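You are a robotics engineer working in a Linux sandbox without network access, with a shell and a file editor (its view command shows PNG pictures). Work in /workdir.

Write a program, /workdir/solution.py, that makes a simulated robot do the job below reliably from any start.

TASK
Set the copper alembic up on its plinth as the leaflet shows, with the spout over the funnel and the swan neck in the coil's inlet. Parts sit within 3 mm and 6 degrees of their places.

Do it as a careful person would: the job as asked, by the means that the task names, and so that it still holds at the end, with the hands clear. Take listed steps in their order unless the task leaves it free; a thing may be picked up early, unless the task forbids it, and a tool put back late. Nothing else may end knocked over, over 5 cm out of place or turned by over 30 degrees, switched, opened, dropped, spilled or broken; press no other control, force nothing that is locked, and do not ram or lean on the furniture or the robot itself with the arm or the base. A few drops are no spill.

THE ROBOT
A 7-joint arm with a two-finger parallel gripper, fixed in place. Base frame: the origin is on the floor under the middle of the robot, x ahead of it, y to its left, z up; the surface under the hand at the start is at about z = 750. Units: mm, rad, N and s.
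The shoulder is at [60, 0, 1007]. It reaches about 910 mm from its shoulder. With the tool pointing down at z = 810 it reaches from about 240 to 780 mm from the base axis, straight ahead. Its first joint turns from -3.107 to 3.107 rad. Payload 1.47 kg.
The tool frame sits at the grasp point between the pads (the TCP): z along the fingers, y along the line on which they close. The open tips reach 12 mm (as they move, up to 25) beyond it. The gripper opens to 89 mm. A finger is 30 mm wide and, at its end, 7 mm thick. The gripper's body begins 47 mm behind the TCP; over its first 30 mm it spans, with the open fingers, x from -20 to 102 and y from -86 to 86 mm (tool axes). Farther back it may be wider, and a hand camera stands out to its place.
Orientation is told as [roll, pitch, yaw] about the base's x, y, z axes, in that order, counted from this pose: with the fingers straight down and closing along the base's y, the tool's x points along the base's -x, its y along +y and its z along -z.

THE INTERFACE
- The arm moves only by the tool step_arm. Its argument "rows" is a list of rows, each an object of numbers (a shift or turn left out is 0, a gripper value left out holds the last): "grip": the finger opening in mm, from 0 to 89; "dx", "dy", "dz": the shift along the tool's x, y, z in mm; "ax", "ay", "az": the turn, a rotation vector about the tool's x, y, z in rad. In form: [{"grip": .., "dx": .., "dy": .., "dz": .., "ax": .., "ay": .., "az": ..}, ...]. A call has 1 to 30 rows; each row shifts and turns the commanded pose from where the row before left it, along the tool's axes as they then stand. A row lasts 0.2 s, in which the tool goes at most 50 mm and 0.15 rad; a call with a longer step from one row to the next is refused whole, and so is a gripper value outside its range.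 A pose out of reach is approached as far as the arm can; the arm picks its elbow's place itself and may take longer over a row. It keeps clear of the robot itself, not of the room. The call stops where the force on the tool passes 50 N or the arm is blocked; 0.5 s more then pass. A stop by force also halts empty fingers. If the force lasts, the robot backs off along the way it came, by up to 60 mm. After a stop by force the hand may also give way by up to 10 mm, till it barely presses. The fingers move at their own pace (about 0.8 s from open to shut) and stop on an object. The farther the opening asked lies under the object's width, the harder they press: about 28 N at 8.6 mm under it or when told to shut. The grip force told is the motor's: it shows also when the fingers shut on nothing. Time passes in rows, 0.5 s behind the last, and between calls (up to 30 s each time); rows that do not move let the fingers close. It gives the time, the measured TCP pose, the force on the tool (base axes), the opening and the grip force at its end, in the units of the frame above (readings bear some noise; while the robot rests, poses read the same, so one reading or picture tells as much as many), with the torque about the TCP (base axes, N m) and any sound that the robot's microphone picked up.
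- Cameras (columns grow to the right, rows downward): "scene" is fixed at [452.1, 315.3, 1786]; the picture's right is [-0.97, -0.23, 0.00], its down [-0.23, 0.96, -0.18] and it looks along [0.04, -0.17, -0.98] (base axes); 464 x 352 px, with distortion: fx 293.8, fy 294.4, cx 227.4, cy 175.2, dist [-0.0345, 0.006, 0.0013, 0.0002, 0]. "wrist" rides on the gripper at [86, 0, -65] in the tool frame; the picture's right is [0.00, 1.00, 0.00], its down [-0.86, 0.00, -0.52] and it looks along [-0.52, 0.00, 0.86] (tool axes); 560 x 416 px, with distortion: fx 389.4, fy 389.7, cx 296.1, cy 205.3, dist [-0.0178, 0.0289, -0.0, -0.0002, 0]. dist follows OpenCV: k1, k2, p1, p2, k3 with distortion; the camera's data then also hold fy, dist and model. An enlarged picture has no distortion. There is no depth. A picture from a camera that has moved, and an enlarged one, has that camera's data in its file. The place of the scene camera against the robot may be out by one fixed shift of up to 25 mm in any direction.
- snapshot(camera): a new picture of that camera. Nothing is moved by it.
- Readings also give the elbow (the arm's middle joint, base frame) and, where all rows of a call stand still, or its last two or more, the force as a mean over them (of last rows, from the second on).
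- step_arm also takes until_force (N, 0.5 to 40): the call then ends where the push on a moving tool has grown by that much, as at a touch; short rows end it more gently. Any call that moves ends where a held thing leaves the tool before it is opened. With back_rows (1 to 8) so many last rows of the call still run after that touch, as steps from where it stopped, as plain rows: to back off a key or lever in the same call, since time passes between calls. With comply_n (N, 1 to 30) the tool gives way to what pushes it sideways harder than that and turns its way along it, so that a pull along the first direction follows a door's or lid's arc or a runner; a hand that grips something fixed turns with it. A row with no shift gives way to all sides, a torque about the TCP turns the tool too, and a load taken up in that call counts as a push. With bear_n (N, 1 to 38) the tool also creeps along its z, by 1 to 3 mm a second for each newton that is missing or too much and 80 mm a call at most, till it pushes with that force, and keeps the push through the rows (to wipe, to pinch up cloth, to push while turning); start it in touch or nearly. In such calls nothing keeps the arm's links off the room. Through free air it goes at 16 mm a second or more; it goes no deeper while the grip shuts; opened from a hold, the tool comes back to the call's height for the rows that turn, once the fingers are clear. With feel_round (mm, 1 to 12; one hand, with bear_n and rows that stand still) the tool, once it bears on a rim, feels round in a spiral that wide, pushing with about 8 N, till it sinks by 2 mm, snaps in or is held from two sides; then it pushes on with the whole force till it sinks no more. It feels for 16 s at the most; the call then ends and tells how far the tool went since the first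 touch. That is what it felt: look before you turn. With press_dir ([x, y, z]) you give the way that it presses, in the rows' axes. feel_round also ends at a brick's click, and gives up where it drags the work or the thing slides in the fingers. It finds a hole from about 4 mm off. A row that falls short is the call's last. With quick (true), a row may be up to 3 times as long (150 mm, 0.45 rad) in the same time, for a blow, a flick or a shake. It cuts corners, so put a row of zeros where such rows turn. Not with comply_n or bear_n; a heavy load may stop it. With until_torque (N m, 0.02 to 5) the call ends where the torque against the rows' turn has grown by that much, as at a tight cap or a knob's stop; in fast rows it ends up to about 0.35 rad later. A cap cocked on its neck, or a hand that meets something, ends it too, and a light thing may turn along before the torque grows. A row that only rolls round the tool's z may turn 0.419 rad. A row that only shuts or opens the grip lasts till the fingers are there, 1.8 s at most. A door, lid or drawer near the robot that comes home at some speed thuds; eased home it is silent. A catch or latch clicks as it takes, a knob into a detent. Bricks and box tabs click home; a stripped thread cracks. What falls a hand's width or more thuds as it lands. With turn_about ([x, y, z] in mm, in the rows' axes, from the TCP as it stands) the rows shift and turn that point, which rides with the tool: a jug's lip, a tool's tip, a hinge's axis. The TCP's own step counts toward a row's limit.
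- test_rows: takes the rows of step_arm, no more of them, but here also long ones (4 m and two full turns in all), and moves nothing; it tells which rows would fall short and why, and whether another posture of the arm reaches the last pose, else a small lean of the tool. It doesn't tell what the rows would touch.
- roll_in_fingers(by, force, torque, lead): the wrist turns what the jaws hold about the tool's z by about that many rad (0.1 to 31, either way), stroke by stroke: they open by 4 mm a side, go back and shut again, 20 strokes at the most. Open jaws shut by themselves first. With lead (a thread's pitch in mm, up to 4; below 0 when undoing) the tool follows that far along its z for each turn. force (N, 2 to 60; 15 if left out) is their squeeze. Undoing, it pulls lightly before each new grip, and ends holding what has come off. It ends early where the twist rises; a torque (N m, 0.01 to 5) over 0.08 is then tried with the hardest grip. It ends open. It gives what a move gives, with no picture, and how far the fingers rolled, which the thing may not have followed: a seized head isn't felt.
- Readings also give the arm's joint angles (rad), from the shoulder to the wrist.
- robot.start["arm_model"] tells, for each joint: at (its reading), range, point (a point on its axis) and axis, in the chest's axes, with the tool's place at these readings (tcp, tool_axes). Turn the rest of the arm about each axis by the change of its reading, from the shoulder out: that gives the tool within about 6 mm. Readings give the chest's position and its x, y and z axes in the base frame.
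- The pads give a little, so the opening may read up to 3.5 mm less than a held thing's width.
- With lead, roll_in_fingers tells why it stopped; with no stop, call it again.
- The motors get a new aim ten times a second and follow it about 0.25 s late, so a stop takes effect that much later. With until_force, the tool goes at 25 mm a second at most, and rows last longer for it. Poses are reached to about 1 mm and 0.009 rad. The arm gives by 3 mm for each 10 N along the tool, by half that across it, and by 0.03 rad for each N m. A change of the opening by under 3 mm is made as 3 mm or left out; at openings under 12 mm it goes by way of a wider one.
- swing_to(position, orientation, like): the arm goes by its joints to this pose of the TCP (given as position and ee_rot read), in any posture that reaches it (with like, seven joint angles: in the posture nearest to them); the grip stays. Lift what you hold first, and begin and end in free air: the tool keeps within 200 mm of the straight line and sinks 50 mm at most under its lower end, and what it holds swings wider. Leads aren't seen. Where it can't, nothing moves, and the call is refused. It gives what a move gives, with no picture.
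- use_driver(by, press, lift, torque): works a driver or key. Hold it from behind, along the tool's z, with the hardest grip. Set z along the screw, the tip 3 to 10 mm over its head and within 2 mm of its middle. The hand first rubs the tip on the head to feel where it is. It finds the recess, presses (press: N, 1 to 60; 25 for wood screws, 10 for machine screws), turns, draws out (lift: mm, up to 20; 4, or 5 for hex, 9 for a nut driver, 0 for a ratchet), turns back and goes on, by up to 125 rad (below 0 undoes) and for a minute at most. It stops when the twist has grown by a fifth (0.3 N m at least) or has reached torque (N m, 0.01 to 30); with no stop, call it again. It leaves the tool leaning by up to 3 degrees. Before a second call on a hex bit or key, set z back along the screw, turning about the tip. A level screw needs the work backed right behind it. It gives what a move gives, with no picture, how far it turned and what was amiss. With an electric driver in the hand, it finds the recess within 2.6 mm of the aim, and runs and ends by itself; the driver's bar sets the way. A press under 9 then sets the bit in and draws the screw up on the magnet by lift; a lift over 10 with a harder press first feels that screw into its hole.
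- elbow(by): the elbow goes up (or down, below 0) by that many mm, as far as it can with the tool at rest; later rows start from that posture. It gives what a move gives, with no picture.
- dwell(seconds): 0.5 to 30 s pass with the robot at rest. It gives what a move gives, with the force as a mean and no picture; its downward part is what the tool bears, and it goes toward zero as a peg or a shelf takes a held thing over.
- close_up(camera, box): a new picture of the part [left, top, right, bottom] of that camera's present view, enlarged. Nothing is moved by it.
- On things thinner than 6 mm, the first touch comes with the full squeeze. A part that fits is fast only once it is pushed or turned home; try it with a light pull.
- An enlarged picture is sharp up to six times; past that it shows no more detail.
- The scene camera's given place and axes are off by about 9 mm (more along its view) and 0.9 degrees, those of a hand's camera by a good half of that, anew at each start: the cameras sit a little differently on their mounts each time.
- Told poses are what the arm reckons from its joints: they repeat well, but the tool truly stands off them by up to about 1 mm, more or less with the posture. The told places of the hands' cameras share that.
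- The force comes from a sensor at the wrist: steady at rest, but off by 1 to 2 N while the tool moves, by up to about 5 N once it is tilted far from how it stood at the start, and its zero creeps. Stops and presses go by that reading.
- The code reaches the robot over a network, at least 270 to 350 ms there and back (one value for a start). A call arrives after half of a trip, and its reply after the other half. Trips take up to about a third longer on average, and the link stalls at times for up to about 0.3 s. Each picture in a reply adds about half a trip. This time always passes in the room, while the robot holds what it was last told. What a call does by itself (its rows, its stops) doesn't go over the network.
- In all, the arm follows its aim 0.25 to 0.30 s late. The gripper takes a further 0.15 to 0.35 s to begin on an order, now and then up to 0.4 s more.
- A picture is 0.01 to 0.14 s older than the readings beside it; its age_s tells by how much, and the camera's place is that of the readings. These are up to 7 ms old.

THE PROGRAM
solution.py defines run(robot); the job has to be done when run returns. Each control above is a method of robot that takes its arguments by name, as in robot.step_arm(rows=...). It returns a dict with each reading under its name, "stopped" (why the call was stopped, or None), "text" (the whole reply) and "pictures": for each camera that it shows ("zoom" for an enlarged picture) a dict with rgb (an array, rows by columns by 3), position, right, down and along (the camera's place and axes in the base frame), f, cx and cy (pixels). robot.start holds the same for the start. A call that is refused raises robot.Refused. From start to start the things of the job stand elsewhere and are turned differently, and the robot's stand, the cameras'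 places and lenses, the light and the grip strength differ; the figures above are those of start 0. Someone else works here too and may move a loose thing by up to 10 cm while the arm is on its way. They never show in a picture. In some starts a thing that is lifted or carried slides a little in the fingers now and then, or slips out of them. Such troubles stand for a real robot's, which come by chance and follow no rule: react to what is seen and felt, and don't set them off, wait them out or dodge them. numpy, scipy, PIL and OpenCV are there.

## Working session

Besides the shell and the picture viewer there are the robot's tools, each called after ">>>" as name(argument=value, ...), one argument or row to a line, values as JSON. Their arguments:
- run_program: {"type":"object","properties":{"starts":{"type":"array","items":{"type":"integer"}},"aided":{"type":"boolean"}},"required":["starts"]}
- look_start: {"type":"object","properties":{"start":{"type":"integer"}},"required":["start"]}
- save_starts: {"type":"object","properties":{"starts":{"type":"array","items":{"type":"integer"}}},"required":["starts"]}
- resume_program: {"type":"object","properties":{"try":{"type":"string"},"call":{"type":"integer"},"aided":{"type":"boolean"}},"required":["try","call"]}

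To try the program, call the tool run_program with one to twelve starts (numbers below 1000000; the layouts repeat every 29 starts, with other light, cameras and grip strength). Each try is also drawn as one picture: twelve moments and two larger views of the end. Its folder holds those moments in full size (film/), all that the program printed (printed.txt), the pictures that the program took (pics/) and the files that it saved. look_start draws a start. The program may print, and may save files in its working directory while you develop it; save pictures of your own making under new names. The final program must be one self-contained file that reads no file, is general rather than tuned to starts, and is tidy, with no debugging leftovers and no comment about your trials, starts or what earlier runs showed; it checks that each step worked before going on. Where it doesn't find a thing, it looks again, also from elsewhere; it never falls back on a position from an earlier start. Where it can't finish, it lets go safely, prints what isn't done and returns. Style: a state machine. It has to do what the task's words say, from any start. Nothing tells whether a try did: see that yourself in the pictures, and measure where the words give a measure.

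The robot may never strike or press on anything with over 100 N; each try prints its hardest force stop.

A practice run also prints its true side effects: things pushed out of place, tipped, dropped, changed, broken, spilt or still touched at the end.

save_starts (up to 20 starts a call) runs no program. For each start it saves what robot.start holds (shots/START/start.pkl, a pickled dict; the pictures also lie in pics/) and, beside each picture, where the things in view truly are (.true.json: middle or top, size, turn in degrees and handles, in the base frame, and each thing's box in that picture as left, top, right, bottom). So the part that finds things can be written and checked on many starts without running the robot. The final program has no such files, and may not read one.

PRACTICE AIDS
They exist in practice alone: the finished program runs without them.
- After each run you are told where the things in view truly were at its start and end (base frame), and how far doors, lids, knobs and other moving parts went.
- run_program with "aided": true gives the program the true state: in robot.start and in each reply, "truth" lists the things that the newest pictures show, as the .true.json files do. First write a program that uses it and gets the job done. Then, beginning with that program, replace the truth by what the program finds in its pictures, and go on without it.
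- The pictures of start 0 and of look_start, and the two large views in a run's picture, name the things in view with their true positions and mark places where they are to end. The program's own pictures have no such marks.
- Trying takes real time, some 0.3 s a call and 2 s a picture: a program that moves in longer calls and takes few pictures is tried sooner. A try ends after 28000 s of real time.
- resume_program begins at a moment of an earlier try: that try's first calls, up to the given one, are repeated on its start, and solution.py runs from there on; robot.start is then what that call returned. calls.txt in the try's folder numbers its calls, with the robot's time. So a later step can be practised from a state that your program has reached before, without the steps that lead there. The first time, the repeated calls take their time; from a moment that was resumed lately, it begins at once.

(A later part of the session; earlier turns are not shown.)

View /workdir/view/a.png

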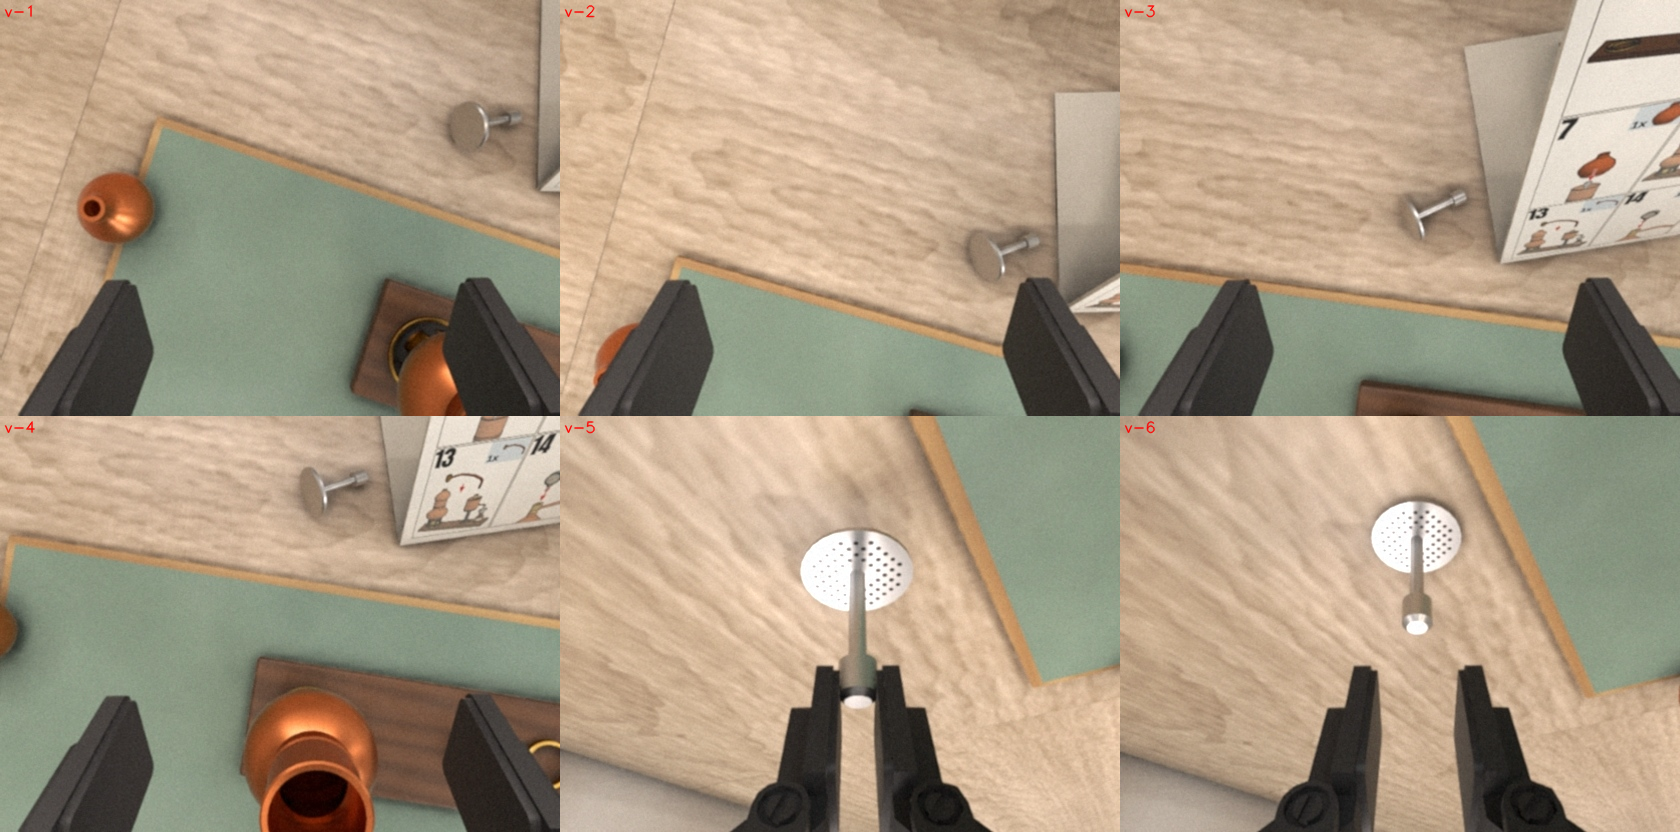

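```bash
cd /workdir && wc -l src/* && cat src/e_robot.py src/f_space.py
```

```text
    94 src/a_geometry.py
   210 src/b_solids.py
   159 src/c_kit.py
   222 src/d_fitting.py
   108 src/e_robot.py
   152 src/f_space.py
   112 src/g_arm.py
    50 src/h_board.py
   252 src/i_survey.py
   180 src/j_planning.py
   173 src/k_scene.py
   491 src/l_job.py
  2203 total
# ------------------------------------------------------- the hand and the arm

OPEN = 89.0
TOOL_AT_REST = np.diag([-1.0, 1.0, -1.0])
CAMERA = pose((86, 0, -65), np.array([[0, 1, 0], -unit((0.856, 0, 0.517)), unit((-0.517, 0, 0.856))]).T)
SHOULDER = np.array([60.0, 0.0, 1007.0])
UPPER_ARM, FOREARM, WRIST = (52.5, 293.0), (-77.5, 342.5), (76.0, 246.8)
ARM_RADIUS = 62.0


def fingertip(gap):
    """How far the tips stand beyond the TCP; the fingers swing on 55 mm links."""
    return np.sqrt(55 ** 2 - (gap / 2 - 9) ** 2) - 30


class Hand:
    """The gripper and its camera at one opening, as blocks in the tool's frame."""

    def __init__(self, gap):
        tip, pad = fingertip(gap), gap / 2
        self.blocks = np.array([
            [(-15, pad, tip - 38), (15, pad + 7, tip)],
            [(-15, pad + 4, tip - 38), (15, pad + 13, tip - 19)],
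            [(-18, pad + 3, tip - 58), (18, pad + 24, tip - 34)],
            [(-19, pad - 8, -80), (19, pad + 41, tip - 50)],
            [(-21, -52, -80), (21, 52, -47)],
            [(-50, -55, -160), (45, 55, -77)],
            [(66, -22, -100), (108, 22, -46)],
            [(30, -14, -150), (95, 14, -70)]], np.float32)
        grown = self.blocks + np.outer(np.arange(len(self.blocks)) > 2, (-3, 3))[..., None]
        corners = grown[:, list(itertools.product((0, 1), repeat=3)), np.arange(3)].reshape(-1, 3)
        self.corners = np.r_[corners, corners * (1, -1, 1)]
        self.fingers = np.r_[self.blocks[:4], self.blocks[:4, ::-1] * (1, -1, 1)]
        self.fingers = np.stack([self.fingers.min(1) - 1.0, self.fingers.max(1) + 1.0])

    def hides(self, points, eye):
        """Which points lie behind the fingers, seen from the eye."""
        crossings = (self.fingers[:, :, None] - eye) / (points - eye + 1e-9)
        return (crossings.min(0).max(-1) < np.minimum(crossings.max(0).min(-1), 1)).any(0)

    def room(self, points):
        """The distance to the nearest of some points, up to 40 mm."""
        x, y, z = points.T
        near = (z > -200) & (z < 65) & (x > -90) & (x < 150) & (np.abs(y) < 125)
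        points = np.array([x[near], np.abs(y[near]), z[near]], np.float32)[:, None]
        out = np.maximum(self.blocks[:, 0].T[..., None] - points, points - self.blocks[:, 1].T[..., None])
        return float(np.sqrt((np.maximum(out, 0) ** 2).sum(0).min(initial=1600)))


@cache
def hand(gap):
    return Hand(gap)


def solve_arm(tools):
    """Joint angles with the elbow up for tool poses, the room left to the limits, and the arm's joints."""
    tools = np.asarray(tools).reshape(-1, 4, 4)
    along, place = tools[:, :3, 2], tools[:, :3, 3] - SHOULDER
    upper, fore = np.hypot(*UPPER_ARM), np.hypot(*FOREARM)
    forearm = unit(unit(place * (1, 1, 0)) - 0.3 * Z)
    for _ in range(25):
        hinge = unit(np.cross(forearm, along))
        inward = np.cross(hinge, along)
        wrist = place - WRIST[1] * along + WRIST[0] * inward
        span, outward = np.linalg.norm(wrist, axis=1), unit(wrist * (1, 1, 0))
        bend = np.arccos(np.clip((span ** 2 - upper ** 2 - fore ** 2) / (2 * upper * fore), -1, 1))
        lean = np.arccos(wrist[:, 2] / span) - np.arctan2(fore * np.sin(bend), upper + fore * np.cos(bend))
        pitch = lean + bend - np.arctan2(*FOREARM)
        before = forearm
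        forearm = unit(0.3 * forearm + np.sin(pitch)[:, None] * outward + np.cos(pitch)[:, None] * Z)
    level = np.cross(Z, outward)
    shoulder = lean - np.arctan2(*UPPER_ARM)

    def dot(a, b):
        return (a * b).sum(1)

    joints = np.c_[np.arctan2(outward[:, 1], outward[:, 0]), shoulder, 0 * span, pitch - shoulder,
                   np.arctan2(-dot(hinge, np.cross(level, forearm)), dot(hinge, level)),
                   np.arccos(np.clip(dot(forearm, along), -1, 1)),
                   np.arctan2(-dot(tools[:, :3, 0], hinge), -dot(tools[:, :3, 0], inward))]
    room = np.min([(upper + fore - 6 - span) / 60, 3.0 - joints[:, 3], 1.9 - np.abs(joints[:, 4]),
                   joints[:, 5] - 0.3, 2.8 - joints[:, 5], 2.85 - np.abs(joints[:, 6]),
                   (np.hypot(*wrist[:, :2].T) - 130) / 100, 1 - 200 * np.linalg.norm(forearm - before, axis=1)],
                  axis=0)
    elbow = upper * (np.sin(lean)[:, None] * outward + np.cos(lean)[:, None] * Z)
    return joints, room, SHOULDER + np.stack([elbow, wrist, place - WRIST[1] * along, place - 170 * along], 1)


def tool_at(joints):
    """The tool's pose at joint angles."""
    swivel, shoulder, swerve, elbow, roll, pitch, twist = joints
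    return (pose(SHOULDER) @ turn(swivel * Z) @ turn(shoulder * Y) @ turn(swerve * Z) @ shift(UPPER_ARM[0], 0, UPPER_ARM[1])
            @ turn(elbow * Y) @ shift(FOREARM[0], 0, FOREARM[1]) @ turn(roll * Z) @ turn(pitch * Y)
            @ shift(-WRIST[0], 0, WRIST[1]) @ turn((twist + np.pi) * Z))


def tool_of(reading):
    return pose(reading["position"], Rotation.from_euler("xyz", reading["ee_rot"]).as_matrix() @ TOOL_AT_REST)


def rows_along(poses):
    """The step_arm rows that lead through a chain of tool poses."""
    rows = []
    for a, b in itertools.pairwise(poses):
        step = inverse(a) @ b
        numbers = np.r_[step[:3, 3], turn_between(np.eye(4), step)]
        rows.append(dict(zip(("dx", "dy", "dz", "ax", "ay", "az"), map(float, numbers))))
    return rows
# ------------------------------------------------------- room and free routes

TRAVEL_ROOM, LEAST_ROOM = 22.0, 7.0
WELL_INSIDE = (-335, -150, -np.inf), (330, np.inf, np.inf)


def sweep(start, end):
    """Tool poses along a straight line between two sets of joint angles."""
    count = 2 + int(np.abs(end - start) @ (70, 70, 0, 50, 25, 25, 10))
    return [tool_at(joints) for joints in np.linspace(start, end, count)]


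def strides(poses, shift_unit, turn_unit):
    """The way along a chain of poses, counted in shifts or turns, whichever is more."""
    poses = np.array(poses)
    shifts = np.linalg.norm(np.diff(poses[:, :3, 3], axis=0), axis=1)
    turns = np.linalg.norm(np.diff(poses[:, :3, :3], axis=0), axis=(1, 2)) / np.sqrt(2)
    return np.r_[0, np.cumsum(np.maximum(shifts / shift_unit, turns / turn_unit) + 1e-9)]


def within(points, centre, radius):
    away = points - centre
    return points[np.einsum("ij,ij->i", away, away) < radius ** 2]


class Space:
    """The room that the table, the bench beside it, the board and the given (shape, pose) pairs leave."""

    def __init__(self, board, things):
        self.board, self.things = board, [*things, (BENCH, board)]
        self.rim = apply(board, BOARD.edges(1000 * Z, 2.5)[:, :3])
        self.cloud = np.vstack([self.rim, *(apply(place, shape.skin) for shape, place in self.things)])
        self.tall = self.cloud[self.cloud[:, 2] > board[2, 3] + 15][::5]

    def around(self, centre):
        """The same room, known more finely close to a point and not at all beyond the hand's span."""
        local = copy.copy(self)
        fine = np.vstack([self.rim, *(apply(place, shape.fine_skin) for shape, place in self.things)])
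        local.cloud = np.r_[within(fine, centre, 55), within(self.cloud, centre, 120),
                            within(self.cloud[::3], centre, 280)]
        return local

    def above_ground(self, points):
        local = apply(inverse(self.board), points)
        return np.minimum(BOARD.distance(local), local[..., 2] - TABLE_Z)

    def inward(self, points):
        """The shortest level shifts that bring points well inside the table's edges."""
        local = apply(inverse(self.board), points)
        return (np.clip(local, *WELL_INSIDE) - local) @ self.board[:3, :3].T

    def over_plinth(self, points):
        """Whether what falls from points may land on the plinth or on what stands there."""
        return (np.abs(apply(inverse(self.board), points)[..., :2]) < (190, 100)).all(-1)

    def hazard(self, points):
        """How much harm a load would come to if it fell from points."""
        return np.linalg.norm(self.inward(points), axis=-1) / 12 + 2 * self.over_plinth(points)

    def hand_room(self, tool, gap):
        return hand(gap).room(apply(inverse(tool), self.cloud))

    def line_room(self, start, end):
        share = np.clip((self.tall - start) @ (end - start) / ((end - start) @ (end - start)), 0, 1)
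        return np.linalg.norm(self.tall - start - share[:, None] * (end - start), axis=1).min(initial=200)

    def arm_room(self, links):
        return min(self.above_ground(links).min(), *map(self.line_room, links, links[1:])) - ARM_RADIUS

    def load_room(self, shape, place):
        points = within(self.cloud, apply(place, shape.middle), shape.radius + 50)
        return min(shape.distance(apply(inverse(place), points)).min(initial=50),
                   self.above_ground(apply(place, shape.skin)).min())

    def room(self, tool, gap, load=None, links=None):
        """The least clearance of the robot and its load, a (shape, pose in the tool's frame) pair."""
        return min(self.hand_room(tool, gap), self.above_ground(apply(tool, hand(gap).corners)).min(),
                   self.arm_room(solve_arm(tool)[2][0] if links is None else links),
                   self.load_room(load[0], tool @ load[1]) if load else np.inf)

    def lift(self, tool, gap, load, height):
        """Tool poses that lift a load and, as far as there is room, draw it in from the table's edge."""
        foot, top = raised(tool, height - 20), raised(tool, height)
        inward = self.inward(apply(tool @ load[1], load[0].middle))
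        least = min(LEAST_ROOM, self.room(foot, gap, load) - 1)
        for share, more, angle in itertools.product((1, 0.6), (0, 25), (0, -0.45, 0.45, -0.8, 0.8)):
            end = pose(share / np.cos(angle) * apply(turn(angle * Z), inward) + more * Z) @ top
            if solve_arm(end)[1][0] > 0.03 and all(self.room(blend(foot, end, at), gap, load) > least + 5 * at
                                                   for at in np.linspace(0.1, 1, 10)):
                return [tool, foot, end]
        return [tool, top]

    def route(self, start, goal, gap, load=None):
        """A short and roomy chain of joint sweeps between two tool poses, low if a load rides along; empty if there is none."""
        ends = [(tool[:3, 3], self.room(tool, gap, load) - 2) for tool in (start, goal)]

        def length(a, b):
            leg = legs[a, b] = sweep(stops[a], stops[b])
            way, links, at, lack = strides(leg, 1, 1 / 170), solve_arm(leg)[2], 0, 0
            while at < way[-1]:
                k = np.searchsorted(way, at)
                need = min(TRAVEL_ROOM, *(room + 0.25 * np.linalg.norm(leg[k][:3, 3] - end) for end, room in ends))
                room = self.room(leg[k], gap, load, links[k])
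                if room < min(need, LEAST_ROOM):
                    return np.inf
                lack = max(lack, need - room)
                at += max(room - 0.5 * need, 0.5 * LEAST_ROOM)
            hazard = self.hazard([apply(tool @ load[1], load[0].middle) for tool in leg]).mean() if load else 0
            return lengths[a, b] + 100 * lack + hazard * way[-1]

        stops, legs = waypoints(start, goal), {}
        places = np.array([tool_at(joints)[:3, 3] for joints in stops])
        lengths = (40 + np.linalg.norm(places - places[:, None], axis=-1)
                   + (110 if load else 50) * np.linalg.norm(stops - stops[:, None], axis=-1))
        if load:
            heights = np.maximum(0, places[:, 2] - self.board[2, 3] - 50)
            lengths *= 1 + (heights + heights[:, None]) / 200
        return [legs[pair] for pair in shortest_way(lengths, length)]


def shortest_way(lengths, measure):
    """The pairs of nodes on the shortest way from node 0 to node 1; none if there is no way.

    lengths holds lower bounds, and measure(a, b) gives a true length.
    """
    measured = set()
    while True:
        before, chain = dijkstra(lengths, indices=0, return_predecessors=True)[1], [1]
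        while chain[0] > 0:
            chain.insert(0, before[chain[0]])
        pairs = list(itertools.pairwise(chain)) if chain[0] == 0 else []
        doubtful = [pair for pair in pairs if pair not in measured]
        if not doubtful:
            return pairs
        measured.add(doubtful[0])
        lengths[doubtful[0]] = measure(*doubtful[0])


def waypoints(start, goal):
    """Joint angles of two tool poses, then of raised, lowered and drawn-in poses round them."""
    ends = solve_arm([start, goal])[0]
    between = tool_at(ends.mean(0))
    stops = list(ends)
    for tool, pulls in ((start, (0, 120)), (goal, (0, 120)), (between, (0, 200))):
        inward = -unit(tool[:3, 3] * (1, 1, 0))
        low = min(start[2, 3], goal[2, 3]) - tool[2, 3]
        lifts = [*np.arange(low + 15, -50, 70), 0, 45, 110, 200, 330]
        for lift, pull in itertools.product(lifts, pulls):
            joints, room, _ = solve_arm([pose(lift * Z + (pull + more) * inward) @ tool for more in range(0, 200, 25)])
            if (lift or pull) and room.max() > 0:
                stops.append(joints[np.argmax(room > 0)])
    return np.array(stops)
```

```bash
cd /workdir && cat src/g_arm.py
```

```text
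# ------------------------------------------------------------------ the robot


class Setback(Exception):
    """A step did not go as planned."""


class NoWay(Setback):
    """The arm has no free way to a pose."""


class Arm:
    """The robot's controls, with the pose that it was last told and its camera's true seat."""

    def __init__(self, robot):
        self.robot, self.reading = robot, robot.start
        self.aim, self.opening, self.laden = tool_of(robot.start), OPEN, False
        self.mount, self.camera_offsets = np.eye(4), []

    @property
    def gap(self):
        return self.reading["finger_gap"]

    def swing(self, tool):
        """Go by the joints to a pose, in the posture that solve_arm gives."""
        angles = Rotation.from_matrix(tool[:3, :3] @ TOOL_AT_REST).as_euler("xyz")
        self.reading = self.robot.swing_to(position=tool[:3, 3].tolist(), orientation=angles.tolist(),
                                           like=solve_arm(tool)[0][0].tolist())
        self.aim = tool_of(self.reading)

    def step(self, poses, **options):
        """Go through the poses, a row each; tell whether the last one was reached."""
        rows = rows_along([self.aim, *poses])
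        for first in range(0, len(rows), 30):
            self.reading = self.robot.step_arm(rows=rows[first:first + 30], **options)
            if self.reading["stopped"]:
                self.aim = tool_of(self.reading)
                self.laden = self.laden and "left the tool" not in self.reading["stopped"]
                return False
        self.aim = poses[-1]
        return True

    def follow(self, legs, stride=45.0):
        """Run along chains of poses, easing in and out of each."""
        poses = []
        for leg in legs:
            way = strides(leg, stride, 0.135)
            count = int(way[-1]) + 3
            speeds = np.minimum(1, np.minimum(np.arange(count) + 1, np.arange(count, 0, -1)) / 3)
            for at in np.interp(np.cumsum(speeds) / speeds.sum() * way[-1], way, np.arange(len(leg))):
                k = min(int(at), len(leg) - 2)
                poses.append(blend(leg[k], leg[k + 1], at - k))
        if not self.step(poses):
            raise Setback(f"the arm stopped: {self.reading['stopped']}")

    def glide(self, *tools, stride=15.0):
        """Move in straight lines."""
        self.follow(list(itertools.pairwise([self.aim, *tools])), stride)

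    def feel(self, tool, force, stride=1.0):
        """Move slowly to a pose; tell whether something was touched on the way."""
        count = int(np.linalg.norm(tool[:3, 3] - self.aim[:3, 3]) / stride) + 1
        return not self.step([blend(self.aim, tool, (k + 1) / count) for k in range(count)], until_force=force)

    def trim(self, tool):
        """Take up the play that leaves the tool beside a pose."""
        for _ in range(3):
            self.aim = tool_of(self.reading)
            if np.hypot(*(self.aim - tool)[:2, 3]) > 0.35:
                self.step([tool])

    def creep(self, tool, force):
        """Feel along a line in stages, each of which makes up for the drift of the last."""
        start, count = self.aim, int(np.linalg.norm((tool - self.aim)[:3, 3]) / 12) + 1
        for k in range(count):
            if self.feel(blend(start, tool, (k + 1) / count), force):
                return True
            self.aim = tool_of(self.reading)
        return False

    def grip(self, opening):
        if opening != self.opening:
            self.opening, self.laden = opening, opening == 0
            self.reading = self.robot.step_arm(rows=[{"grip": float(opening)}])

    def look(self):
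        """A picture from the hand; its camera's place also tells the tool's pose most steadily.

        That place is told with one fixed offset in the base's axes and one in the tool's, which are taken out.
        """
        view, camera = View(self.robot.snapshot(camera="wrist")["pictures"]["wrist"]), tool_of(self.reading) @ CAMERA
        self.camera_offsets.append((np.c_[np.eye(3), camera[:3, :3]], (view.told - camera)[:3, 3]))
        slopes, offsets = map(np.concatenate, zip(*self.camera_offsets))
        view.told[:3, 3] -= slopes[-3:] @ np.linalg.solve(slopes.T @ slopes + 0.02 * np.eye(6), slopes.T @ offsets)
        view.pose, self.aim = view.told @ self.mount, view.told @ inverse(CAMERA)
        view.screens = [(hand(round(self.gap)), inverse(CAMERA @ self.mount))]
        return view


def vantages(target, distance, lean, roll):
    """Reachable tool poses whose camera looks at a point, the nearest to a wish first.

    The fingers lean away from the robot; without a roll the camera is on their far side.
    """
    bearing, wishes = np.arctan2(target[1], target[0]), []
    for more, aside, twist in itertools.product(np.arange(-4, 7) * 0.15, (0, -0.3, 0.3), (0, -0.4, 0.4, -0.8, 0.8)):
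        tool = (turn(bearing * Z) @ turn(aside * X) @ turn((np.pi - lean - more) * Y)
                @ turn((np.pi + roll + twist) * Z))
        wishes.append((abs(more) + abs(aside) + 0.6 * abs(twist),
                       pose(target - apply(tool @ CAMERA, distance * Z)) @ tool))
    tools = np.array([tool for _, tool in sorted(wishes, key=lambda wish: wish[0])])
    return tools[solve_arm(tools)[1] > 0.05]
```

```bash
cd /workdir && cat src/l_job.py
```

```text
# -------------------------------------------------------------------- the job

BACK = shift(0, 0, -BACK_OFF)
MAX_ATTEMPTS, MAX_SETBACKS, TIME_LIMIT = 20, 8, 3000.0
PLAIN, SURE, ABSENT = 0.58, 0.52, 0.27
BOARD_SPOTS = (-300, -160), (-100, -160), (100, -160), (300, -160), (300, 80), (100, 80), (-100, 80), (-300, 80)
RIM_SPOTS = (-380, 220), (-130, 250), (420, 60), (420, -220), (150, -270), (-150, -270), (-400, -60)
PROBES = [0 * X, *(reach * heading(first + k * np.pi / 3) for reach, first in ((1.4, 0), (2.5, np.pi / 6)) for k in range(6))]


def least_support(part):
    """The share of a part's edges that close pictures show at the least where it truly is."""
    return 0.32 if part.faint else 0.4


class Job:
    """The state machine: each state is a method that returns the next state."""

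    def __init__(self, robot):
        self.robot, self.arm, self.scene, self.mat = robot, Arm(robot), None, None
        self.part = self.transfer = self.grasped = None
        self.awkward, self.early, self.lost, self.doubtful = {}, False, {}, set()
        self.attempts, self.clearness, self.shaken = Counter(), 0.0, False

    def run(self):
        state = self.find_plinth
        while state:
            try:
                state = state()
            except (Setback, self.robot.Refused) as trouble:
                print(f"{state.__name__}: {trouble}")
                state = self.after_setback(state)
            if self.arm.reading["time_s"] > TIME_LIMIT and state not in (self.report, None):
                state = self.give_up

    def after_setback(self, state):
        if state == self.give_up:
            return self.report
        if self.attempt(("setbacks", self.part and self.part.name), MAX_SETBACKS):
            return self.recover if self.mat is not None else self.find_plinth
        return self.give_up

    def attempt(self, what, limit):
        """Count an attempt; tell whether it is within its limit."""
        self.attempts[what] += 1
        return self.attempts[what] <= limit

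    # Moving

    def travel(self, tool, load=None):
        arm = self.arm
        gap = self.transfer.width if load else arm.opening
        legs = self.scene.space(self.part if load else None).route(arm.aim, tool, gap, load)
        if not legs:
            raise NoWay("no free way")
        if load:
            return arm.follow(legs)
        for leg in legs:
            try:
                arm.swing(leg[-1])
            except self.robot.Refused:
                arm.follow([leg])

    def withdraw(self):
        """Draw the empty hand back from whatever it is at, and up over the loose parts."""
        arm, space = self.arm, self.scene.space()
        for tool in (arm.aim @ BACK, raised(arm.aim @ BACK, max(0, TABLE_HEIGHT + 110 - arm.aim[2, 3]))):
            if space.room(tool, arm.opening) > min(8, space.room(arm.aim, arm.opening)):
                arm.feel(tool, 10, 5)

    # Looking

    def visit(self, target, tools):
        """A list with a picture of a point from the first free one of some tool poses; empty if there is none."""
        space = self.scene.space()

        def free(tool):
            eye = (tool @ CAMERA)[:3, 3]
            return space.room(tool, OPEN) > TRAVEL_ROOM and space.line_room(eye, target + 100 * unit(eye - target)) > 20

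        for tool in itertools.islice(filter(free, tools), 3):
            with suppress(NoWay):
                self.travel(tool)
                self.arm.grip(OPEN)
                return [self.arm.look()]
        return []

    def views_of(self, targets, distance, angles=((0.54, 0.0),)):
        return [view for target in targets for lean, roll in angles
                for view in self.visit(target, vantages(target, distance, lean, roll))]

    def board_views(self, spots):
        return self.views_of([apply(self.scene.board, (*spot, MAT_Z)) for spot in spots], 430)

    def sightings(self, views, parts, strictness=1.0):
        """Look for some parts among all that is known of the others."""
        scene, survey = self.scene, Survey(views, self.scene.board, self.mat)
        survey.explain(*scene.things()[0], 8)
        survey.explain(RINGS, scene.plinth, 1)
        survey.explain(HOLDERS, scene.board, 0)
        for name in scene.places.keys() - {part.name for part in parts}:
            survey.explain(PARTS[name].shape, scene.places[name])
        return survey.find(parts, strictness)

    def perched(self, part):
        """A list with a sighting of a part that has come down on its seat, true or askew; empty if there is none."""
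        def slid(guess):
            scores = sum(edginess(view, part.shape, guess, slides) for view in views)
            return np.max(scores), pose(slides[np.argmax(scores)]) @ guess

        seat, slides = self.scene.seat(part), ground_grid(np.eye(4), (-24, -24), (24.1, 24.1), 1.5, 0).reshape(-1, 3)
        views = self.views_of([apply(seat, part.shape.middle)], 240, ((0.7, -0.8), (0.7, 0.8)))
        guesses = [raised(turn(tilt * heading(angle), seat[:3, 3]) @ seat, height) @ spun
                   for tilt, height in ((0, 0), (0, part.sink), (0.2, min(part.sink, 12)), (0.2, part.sink), (0.5, part.sink + 8))
                   for angle in np.arange(6 if tilt else 1) * np.pi / 3
                   for spun in spins(6 if part.folds == 1 and not part.flat else 1)]
        guesses = [seat, *(guess for _, guess in sorted(map(slid, guesses), key=lambda found: -found[0])[:10])]
        place, fit = max((self.refit(views, part, guess, (3, 3, 3, 0.12, 0.12, 0.3), (3, 1.8, 1)) for guess in guesses),
                         key=lambda found: found[1].support)
        return [Sighting(part, place, fit.support)] if fit.support > SURE else []

    def note(self, sightings):
        for seen in sightings:
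            self.scene.places[seen.part.name] = seen.place
            self.lost.pop(seen.part.name, None)
            if seen.doubtful:
                self.doubtful.add(seen.part.name)

    def lose(self, part):
        self.lost[part.name] = self.scene.places.pop(part.name)[:3, 3]
        print(f"The {part.name} is not where it was.")

    def refit(self, views, part, guess, leeway, blurs):
        return fit_pose(views, part.shape, guess, leeway, blurs, others=self.scene.things(part)[1:])

    def locate(self, views, part, guess):
        """A part's exact pose from close pictures, and how well they support it."""
        starts = guess @ spins(18)[:3 if part.name == "stove ring" else 1]
        place, fit = max((self.refit(views, part, start, (3, 3, 2, 0.08, 0.08, 0.1), (3, 1.8, 1, 0.6)) for start in starts),
                         key=lambda found: found[1].support)
        if part.name == "coil" and fit.support > ABSENT:
            view = self.square_on(views, place @ shift(0, 0, 46), 0.985)
            place, fit = self.refit(views, part, fit_spoke(view, place), (1, 1, 1, 0.03, 0.03, 0.01), (1.5, 0.6))
            place = fit_spoke(view, place)
        if part.name == "bucket" and fit.support > ABSENT:
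            place, fit = self.refit(views, part, fit_spout(views, place), (1, 1, 1, 0.03, 0.03, 0.03), (1.5, 0.6))
        return place, fit.support

    def square_on(self, views, frame, cosine):
        """The picture that looks best along a frame's z axis; a new one is added if none does so well enough."""
        def squareness(camera):
            return abs(facing(frame, camera[:3, 3]))

        if max(squareness(view.pose) for view in views) < cosine:
            tools = np.concatenate([vantages(frame[:3, 3], 190, lean, roll)
                                    for lean in (0.2, 1.0) for roll in (-2.4, -1.2, 0, 1.2, 2.4)])
            tools = sorted(tools, key=lambda tool: -min(np.sqrt(cosine), squareness(tool @ CAMERA)))
            views += self.visit(frame[:3, 3], tools)
        return max(views, key=lambda view: squareness(view.pose))

    def faced(self, views, part, place):
        """The thermometer's pose with its face on the side that has the ticks."""
        view = self.square_on(views, place @ DIAL, 0.6)
        fits = [self.refit(views, part, turned, (1, 1, 1, 0.04, 0.04, 0.06), (1.5, 0.8, 0.5))[0] for turned in place @ spins(2)]
        ticks = max(tick_contrast(view, fitted @ DIAL) for fitted in fits) > 0.003
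        return max(fits, key=lambda fitted: facing(fitted @ DIAL, view.pose[:3, 3]) * (1 if ticks else -1))

    def check_others(self, views, part):
        """Make sure that the loose parts in the pictures are still where they were."""
        scene = self.scene
        for other in scene.to_do():
            if other is not part and other.name in scene.places:
                middle = apply(scene.places[other.name], other.shape.middle)
                showing = [view for view in views if view.covers(view.project(middle), 15)
                           and not view.screened(middle[None], scene.things(other)[3:])[0]]
                if showing:
                    fit = self.refit(showing, other, scene.places[other.name], (2, 2, 1, 0.05, 0.05, 0.05), (2, 1))[1]
                    if fit.count > 60 and fit.support < ABSENT and self.attempt(("missed", other.name), 2):
                        self.lose(other)

    def look_at_load(self, leeway, search=True):
        """Take a picture and find in it how the part sits in the fingers."""
        arm, shape = self.arm, self.part.shape
        if not self.holding():
            raise Setback(f"the {self.part.name} has left the fingers")
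        view = arm.look()
        riding = copy.copy(view)
        riding.pose = CAMERA @ arm.mount
        others = [(other, inverse(arm.aim) @ place) for other, place in self.scene.things(self.part)[1:]]

        def fitted(guess, leeway, blurs, spacing=1.5):
            leeway = np.maximum(leeway, (0, 0, 0, *self.part.play))
            return fit_pose([riding], shape, guess, leeway, blurs, spacing, others, about=(fingertip(arm.gap) - 9) * Z)

        def best(found, count):
            found = [(place, other) for place, other in found if other.count > 0.5 * fit.count]
            return sorted(found, key=lambda pair: -pair[1].support)[:count]

        self.grasped, fit = fitted(self.grasped, leeway, (2.5, 1.2, 0.6, 0.35))
        if search and any(self.part.play):
            grip = self.part.grips[0]
            for place, better in best((fitted(self.grasped @ turn(roll * unit(grip.line), grip.middle), leeway, (1.2, 0.6, 0.35))
                                       for roll in (-0.25, -0.13, 0.13, 0.25)), 1):
                if better.support > 1.06 * fit.support:
                    self.grasped, fit = place, better
        if search and fit.support < 0.87 * self.clearness:
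            slid = best((fitted(nudge((x, 0, z, 0, tilt, 0)) @ self.grasped, (5, 0.7, 5, 0.03, 0.15, 0.03), (2.5, 1.2), 3.0)
                         for x, z, tilt in itertools.product((-7, 0, 7), (-7, 0, 7, 14), (-0.25, 0, 0.25))), 4)
            for place, better in best((fitted(place, (1.5, 0.7, 1.5, 0.02, 0.04, 0.02), (1.2, 0.6, 0.35)) for place, _ in slid), 1):
                if better.support > 1.27 * fit.support:
                    self.grasped, fit = place, better
        if search:
            self.clearness = fit.support
            if fit.support < ABSENT:
                raise Setback(f"the {self.part.name} cannot be made out in the fingers")
        view.screens.append((shape, inverse(riding.pose) @ self.grasped))
        return view

    def holding(self):
        return self.grasped is not None and self.arm.laden and self.arm.gap > max(3, self.transfer.width - 12)

    def has_slid(self):
        slide = self.grasped @ self.transfer.hold
        return np.linalg.norm(slide[:3, 3]) > 4 or np.linalg.norm(turn_between(np.eye(4), slide)) > 0.07

    def apparent_target(self, views):
        """The transfer's target, moved to where the pictures show what is to bear the part."""
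        scene, part, target = self.scene, self.part, self.transfer.target
        if not self.transfer.goal.sink:
            return target
        if not scene.near_seat(part, target):
            return fit_group(views, [(HOLDERS, scene.board)], target[:3, 3], scene.things(part)[3:])[0] @ target
        scene.register(views, part)
        for bearer in map(PARTS.get, part.bearers):
            scene.places[bearer.name], _ = self.refit(views, bearer, scene.places[bearer.name],
                                                      (0.4, 0.4, 0.15, 0.003, 0.003, 0.003), (0.8, 0.4))
        return scene.borne(part) @ nearest_alike(part, scene.seat(part), target)

    # States

    def find_plinth(self):
        arm = self.arm
        if not self.attempt("plinth", 3):
            return self.give_up
        arm.glide(raised(arm.aim, 1220 - arm.aim[2, 3]), stride=45)
        for spot in ((560, 80), (520, -220), (420, 380), (380, 0)):
            arm.swing(vantages(np.array([*spot, TABLE_HEIGHT]), 600, 0.54, 0)[0])
            plinth = spot_plinth(arm.look())
            if plinth is not None:
                plinth = pose(plinth[:3, 3]) @ turn(np.arctan2(plinth[1, 0], plinth[0, 0]) * Z)
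                self.scene = Scene(plinth, plinth)
                return self.survey
        raise Setback("the plinth is not to be seen")

    def survey(self):
        scene, arm = self.scene, self.arm
        close = self.views_of([scene.plinth[:3, 3]], 270,
                              ((0.3, -2.2), (0.6, -1.2), (1.2, 0), (0, 0), (0.6, 1.2), (0.3, 2.2)))
        wide = self.board_views(BOARD_SPOTS)
        mount, board, plinth, fit = calibrate(close + wide, scene.plinth)
        if fit.support < 0.4:
            raise Setback("the board does not look as it should")
        arm.mount, scene.board, scene.plinth = mount, board, plinth
        for view in wide:
            view.pose = view.told @ mount
        self.mat = mat_tint(wide, board)
        scene.leaflet = Survey(wide, board, self.mat).leaflet()
        self.lost = dict.fromkeys(PARTS)
        self.note(self.sightings(wide, scene.to_do()))
        for part in scene.to_do():
            if part.name in scene.places:
                transfer = scene.when_due(part).plan(part)
                if transfer is None or transfer.cost > EASY_COST:
                    self.awkward[part.name] = transfer.cost if transfer else np.inf
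        return self.choose

    def search(self):
        """Look for the lost parts: round their last places, then over the board, then beyond its rim."""
        scene, strictness = self.scene, max(0.7, 1 - 0.12 * self.attempts["searched", self.part.name])
        for name, last in list(self.lost.items()):
            if last is not None and scene.space().over_plinth(last):
                self.note(self.perched(PARTS[name]))
            if last is not None and name in self.lost:
                spots = [(last[0] + x, last[1] + y, TABLE_HEIGHT) for x, y in ((-60, -60), (60, -60), (60, 60), (-60, 60))]
                self.note(self.sightings(self.views_of(np.array(spots), 340), [PARTS[name]], strictness))
        views = []
        for spots in (BOARD_SPOTS, RIM_SPOTS):
            if self.lost:
                views += self.board_views(spots)
                self.note(self.sightings(views, scene.to_do(), strictness))
        self.attempts.update(("searched", name) for name in self.lost)
        self.lost.clear()
        return self.choose

    def choose(self):
        to_do = self.scene.to_do()
        if not to_do:
            return self.review
        self.part, self.early = to_do[0], False
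        if self.part.name not in self.scene.places:
            if self.attempts["searched", self.part.name] > 3:
                return self.give_up
            self.lost.setdefault(self.part.name)
        if self.lost:
            return self.search
        if self.shaken:
            return self.review
        for part in to_do[1:]:
            transfer = part.name in self.awkward and part.name in self.scene.places and self.scene.plan_ahead(part)
            if transfer and transfer.cost < self.awkward[part.name] - 1:
                self.part, self.early = part, True
                break
        return self.inspect

    def inspect(self):
        scene, part = self.scene, self.part
        if not self.attempt(part.name, MAX_ATTEMPTS):
            return self.give_up
        views = self.views_of([apply(scene.places[part.name], part.shape.middle)], 200, ((0.2, -1.0), (0.2, 1.0)))
        if not views:
            raise Setback(f"there is no view of the {part.name}")
        on_seat = scene.near_seat(part, scene.places[part.name])
        if on_seat:
            scene.register(views, part)
        guess = scene.places[part.name]
        place, support = self.locate(views, part, guess)
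        if not on_seat and (support < SURE or part.name in self.doubtful):
            self.doubtful.discard(part.name)
            for seen in self.sightings(views, [part], 0.8):
                place, support = max((place, support), self.locate(views, part, seen.place), key=lambda found: found[1])
        if support < least_support(part):
            self.lose(part)
            return self.choose
        scene.places[part.name] = place
        self.check_others(views, part)
        if self.lost or np.linalg.norm(apply(place, part.shape.middle) - apply(guess, part.shape.middle)) > 30:
            return self.choose
        if part.name == "thermometer":
            scene.places[part.name] = self.faced(views, part, place)
        if scene.seated(part):
            return self.choose
        self.transfer = scene.plan_ahead(part) if self.early else scene.plan(part)
        return self.grasp if self.transfer else self.make_room

    def make_room(self):
        """Where a part cannot be reached, have what is in the way put aside, and look at the part anew."""
        part = self.part
        print(f"The {part.name} cannot be reached as it lies.")
        self.doubtful.add(part.name)
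        self.awkward.pop(part.name, None)
        blocker = not self.early and self.scene.blocker(part)
        if blocker:
            self.awkward[blocker.name] = np.inf
        return self.choose if self.early or self.attempt(("reached", part.name), 3) else self.give_up

    def grasp(self):
        arm, part, transfer = self.arm, self.part, self.transfer
        arm.grip(transfer.width + SLACK)
        self.travel(transfer.source @ transfer.hold @ BACK)
        views = [arm.look()]
        place, fit = self.refit(views, part, transfer.source, (1, 1, 0.5, 0.01, 0.01, 0.015), (2, 1, 0.5))
        self.check_others(views, part)
        if fit.support < least_support(part) - 0.05 or self.lost:
            raise Setback(f"things have changed round the {part.name}")
        tool = place @ transfer.hold
        touched = arm.feel(tool @ shift(0, 0, -30), 7, 5) or arm.feel(tool, 7, 4)
        if touched and np.linalg.norm((arm.aim - tool)[:3, 3]) > 2:
            raise Setback(f"the hand met something at the {part.name}")
        arm.grip(0)
        if not -4.5 < arm.gap - transfer.width < 2:
            raise Setback(f"the {part.name} is not in the fingers")
        self.grasped, self.clearness = inverse(tool_of(arm.reading)) @ place, fit.support
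        self.awkward.pop(part.name, None)
        self.attempts["held"] = 0
        arm.follow([self.scene.space(part).lift(tool, transfer.width, (part.shape, self.grasped), transfer.lift)], 18)
        self.look_at_load((1.0, 0.7, 1.0, 0.02, 0.03, 0.02))
        return self.carry

    def carry(self):
        if self.has_slid():
            self.reroute(FORMER)
        hover = raised(self.transfer.target, self.transfer.goal.rise + LIFT)
        self.travel(hover @ inverse(self.grasped), (self.part.shape, self.grasped))
        return self.insert

    def reroute(self, resort):
        transfer = self.scene.landing(self.part, self.transfer, inverse(self.grasped), resort)
        if transfer is None:
            raise Setback(f"there is nowhere to put the {self.part.name}")
        self.transfer = transfer

    def insert(self):
        """Lower the part; where it meets a rim, lift it and try a little aside."""
        arm, part, goal = self.arm, self.part, self.transfer.goal
        views = [self.look_at_load((0.8, 0.4, 0.8, 0.01, 0.025, 0.01))]
        if self.has_slid():
            return self.carry
        target = self.apparent_target(views)
        arm.glide(*(raised(target, height) @ inverse(self.grasped) for height in (goal.rise + 12, goal.sink + 8)), stride=10)
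        for aside in PROBES if goal.sink else PROBES[:1]:
            views = [views[0], self.look_at_load((0.4, 0.3, 0.4, 0.005, 0.01, 0.005))]
            if self.has_slid():
                arm.glide(raised(arm.aim, goal.rise + LIFT - goal.sink - 8))
                return self.carry
            target = self.apparent_target(views)
            tool = pose(aside) @ target @ inverse(self.grasped)
            arm.glide(raised(tool, goal.sink + 3))
            arm.trim(raised(tool, goal.sink + 3))
            if arm.creep(raised(tool, -3), 3) and 2 < (arm.aim - tool)[2, 3] < goal.sink - 3:
                arm.creep(raised(tool, -2), 6)
            self.look_at_load((0.4, 0.3, 0.4, 0.005, 0.01, 0.005), search=False)
            place = arm.aim @ self.grasped
            short, tilt = (place - target)[2, 3], angle_between(place[:3, 2], target[:3, 2])
            if short < min(6, goal.sink / 2) and tilt < 0.07 or not goal.sink and short < 8:
                settling = goal.final.places[0] @ inverse(goal.places[0])
                self.scene.places[part.name] = pose(target[:3, 3], place[:3, :3]) if goal.sink else settling @ place
                return self.release
            arm.glide(raised(arm.aim, goal.sink + 8 - short), stride=5)
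        arm.glide(raised(arm.aim, goal.rise + LIFT - goal.sink - 8))
        raise Setback(f"the {part.name} does not go home")

    def release(self):
        self.arm.grip(self.transfer.width + SLACK)
        self.grasped = None
        self.arm.glide(self.arm.aim @ BACK, stride=8)
        return self.check

    def check(self):
        """See where the part has come to rest; on its seat it is inspected too, unless one picture makes all plain."""
        scene, part, views = self.scene, self.part, [self.arm.look()]
        if scene.near_seat(part, scene.places[part.name]):
            scene.seatings[part.name] += 1
            scene.register(views, part)
        scene.places[part.name], fit = self.refit(views, part, scene.places[part.name],
                                                  (0.7, 0.7, 0.3, 0.005, 0.005, 0.02), (1.5, 0.8, 0.4))
        self.early = False
        return self.inspect if scene.seated(part) and (part.folds == 1 or fit.support < PLAIN) else self.choose

    def recover(self):
        """Put down what is still held, or else free the hand; then take the part up afresh."""
        arm, scene = self.arm, self.scene
        if self.holding():
            self.clearness = 1.0
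            self.look_at_load((1.5, 0.7, 1.5, 0.02, 0.04, 0.02))
            self.reroute(min(FORMER + self.attempts["held"], ANYHOW))
            self.attempts["held"] += 1
            return self.carry
        if self.grasped is not None:
            scene.places[self.part.name], self.grasped = arm.aim @ self.grasped, None
            self.shaken = scene.space().over_plinth(scene.places[self.part.name][:3, 3])
            self.doubtful.add(self.part.name)
            self.lose(self.part)
        if arm.opening == 0 and arm.gap > 3:
            arm.grip(min(OPEN, round(arm.gap) + SLACK))
        self.withdraw()
        return self.choose

    def review(self):
        """Look the still over from the front, to see that what was seated still is."""
        scene, self.shaken = self.scene, False
        views = self.views_of([apply(scene.plinth, (x, 0, z)) for x, z in ((-70, 170), (60, 110))], 290, ((1.5, 0),))
        bearing = set()
        for part in filter(scene.seated, reversed(PARTS.values())):
            fit = self.refit(views, part, scene.places[part.name], (1, 1, 0.5, 0.01, 0.01, 0.02), (2, 1, 0.6))[1]
            if part.name in bearing or fit.count > 100 and fit.support > ABSENT:
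                bearing.update(part.bearers)
            elif fit.count > 100 and self.attempt(("missed", part.name), 2):
                self.lose(part)
        return self.choose if scene.to_do() else self.report

    def give_up(self):
        """Let go of what is held, on something that bears it, and draw back."""
        arm = self.arm
        if self.holding():
            with suppress(Setback, self.robot.Refused):
                self.reroute(ANYHOW)
                self.carry()
            arm.feel(raised(arm.aim, TABLE_HEIGHT - arm.aim[2, 3]), 3, 3)
        self.grasped = None
        if arm.opening == 0:
            arm.grip(min(OPEN, round(arm.gap) + SLACK))
            self.withdraw()
        return self.report

    def report(self):
        amiss = [name for name, part in PARTS.items() if not (self.scene and self.scene.fits(part, 1))]
        print("Not on its seat: " + ", ".join(amiss) if amiss else "The alembic is set up.")


def run(robot):
    Job(robot).run()
```

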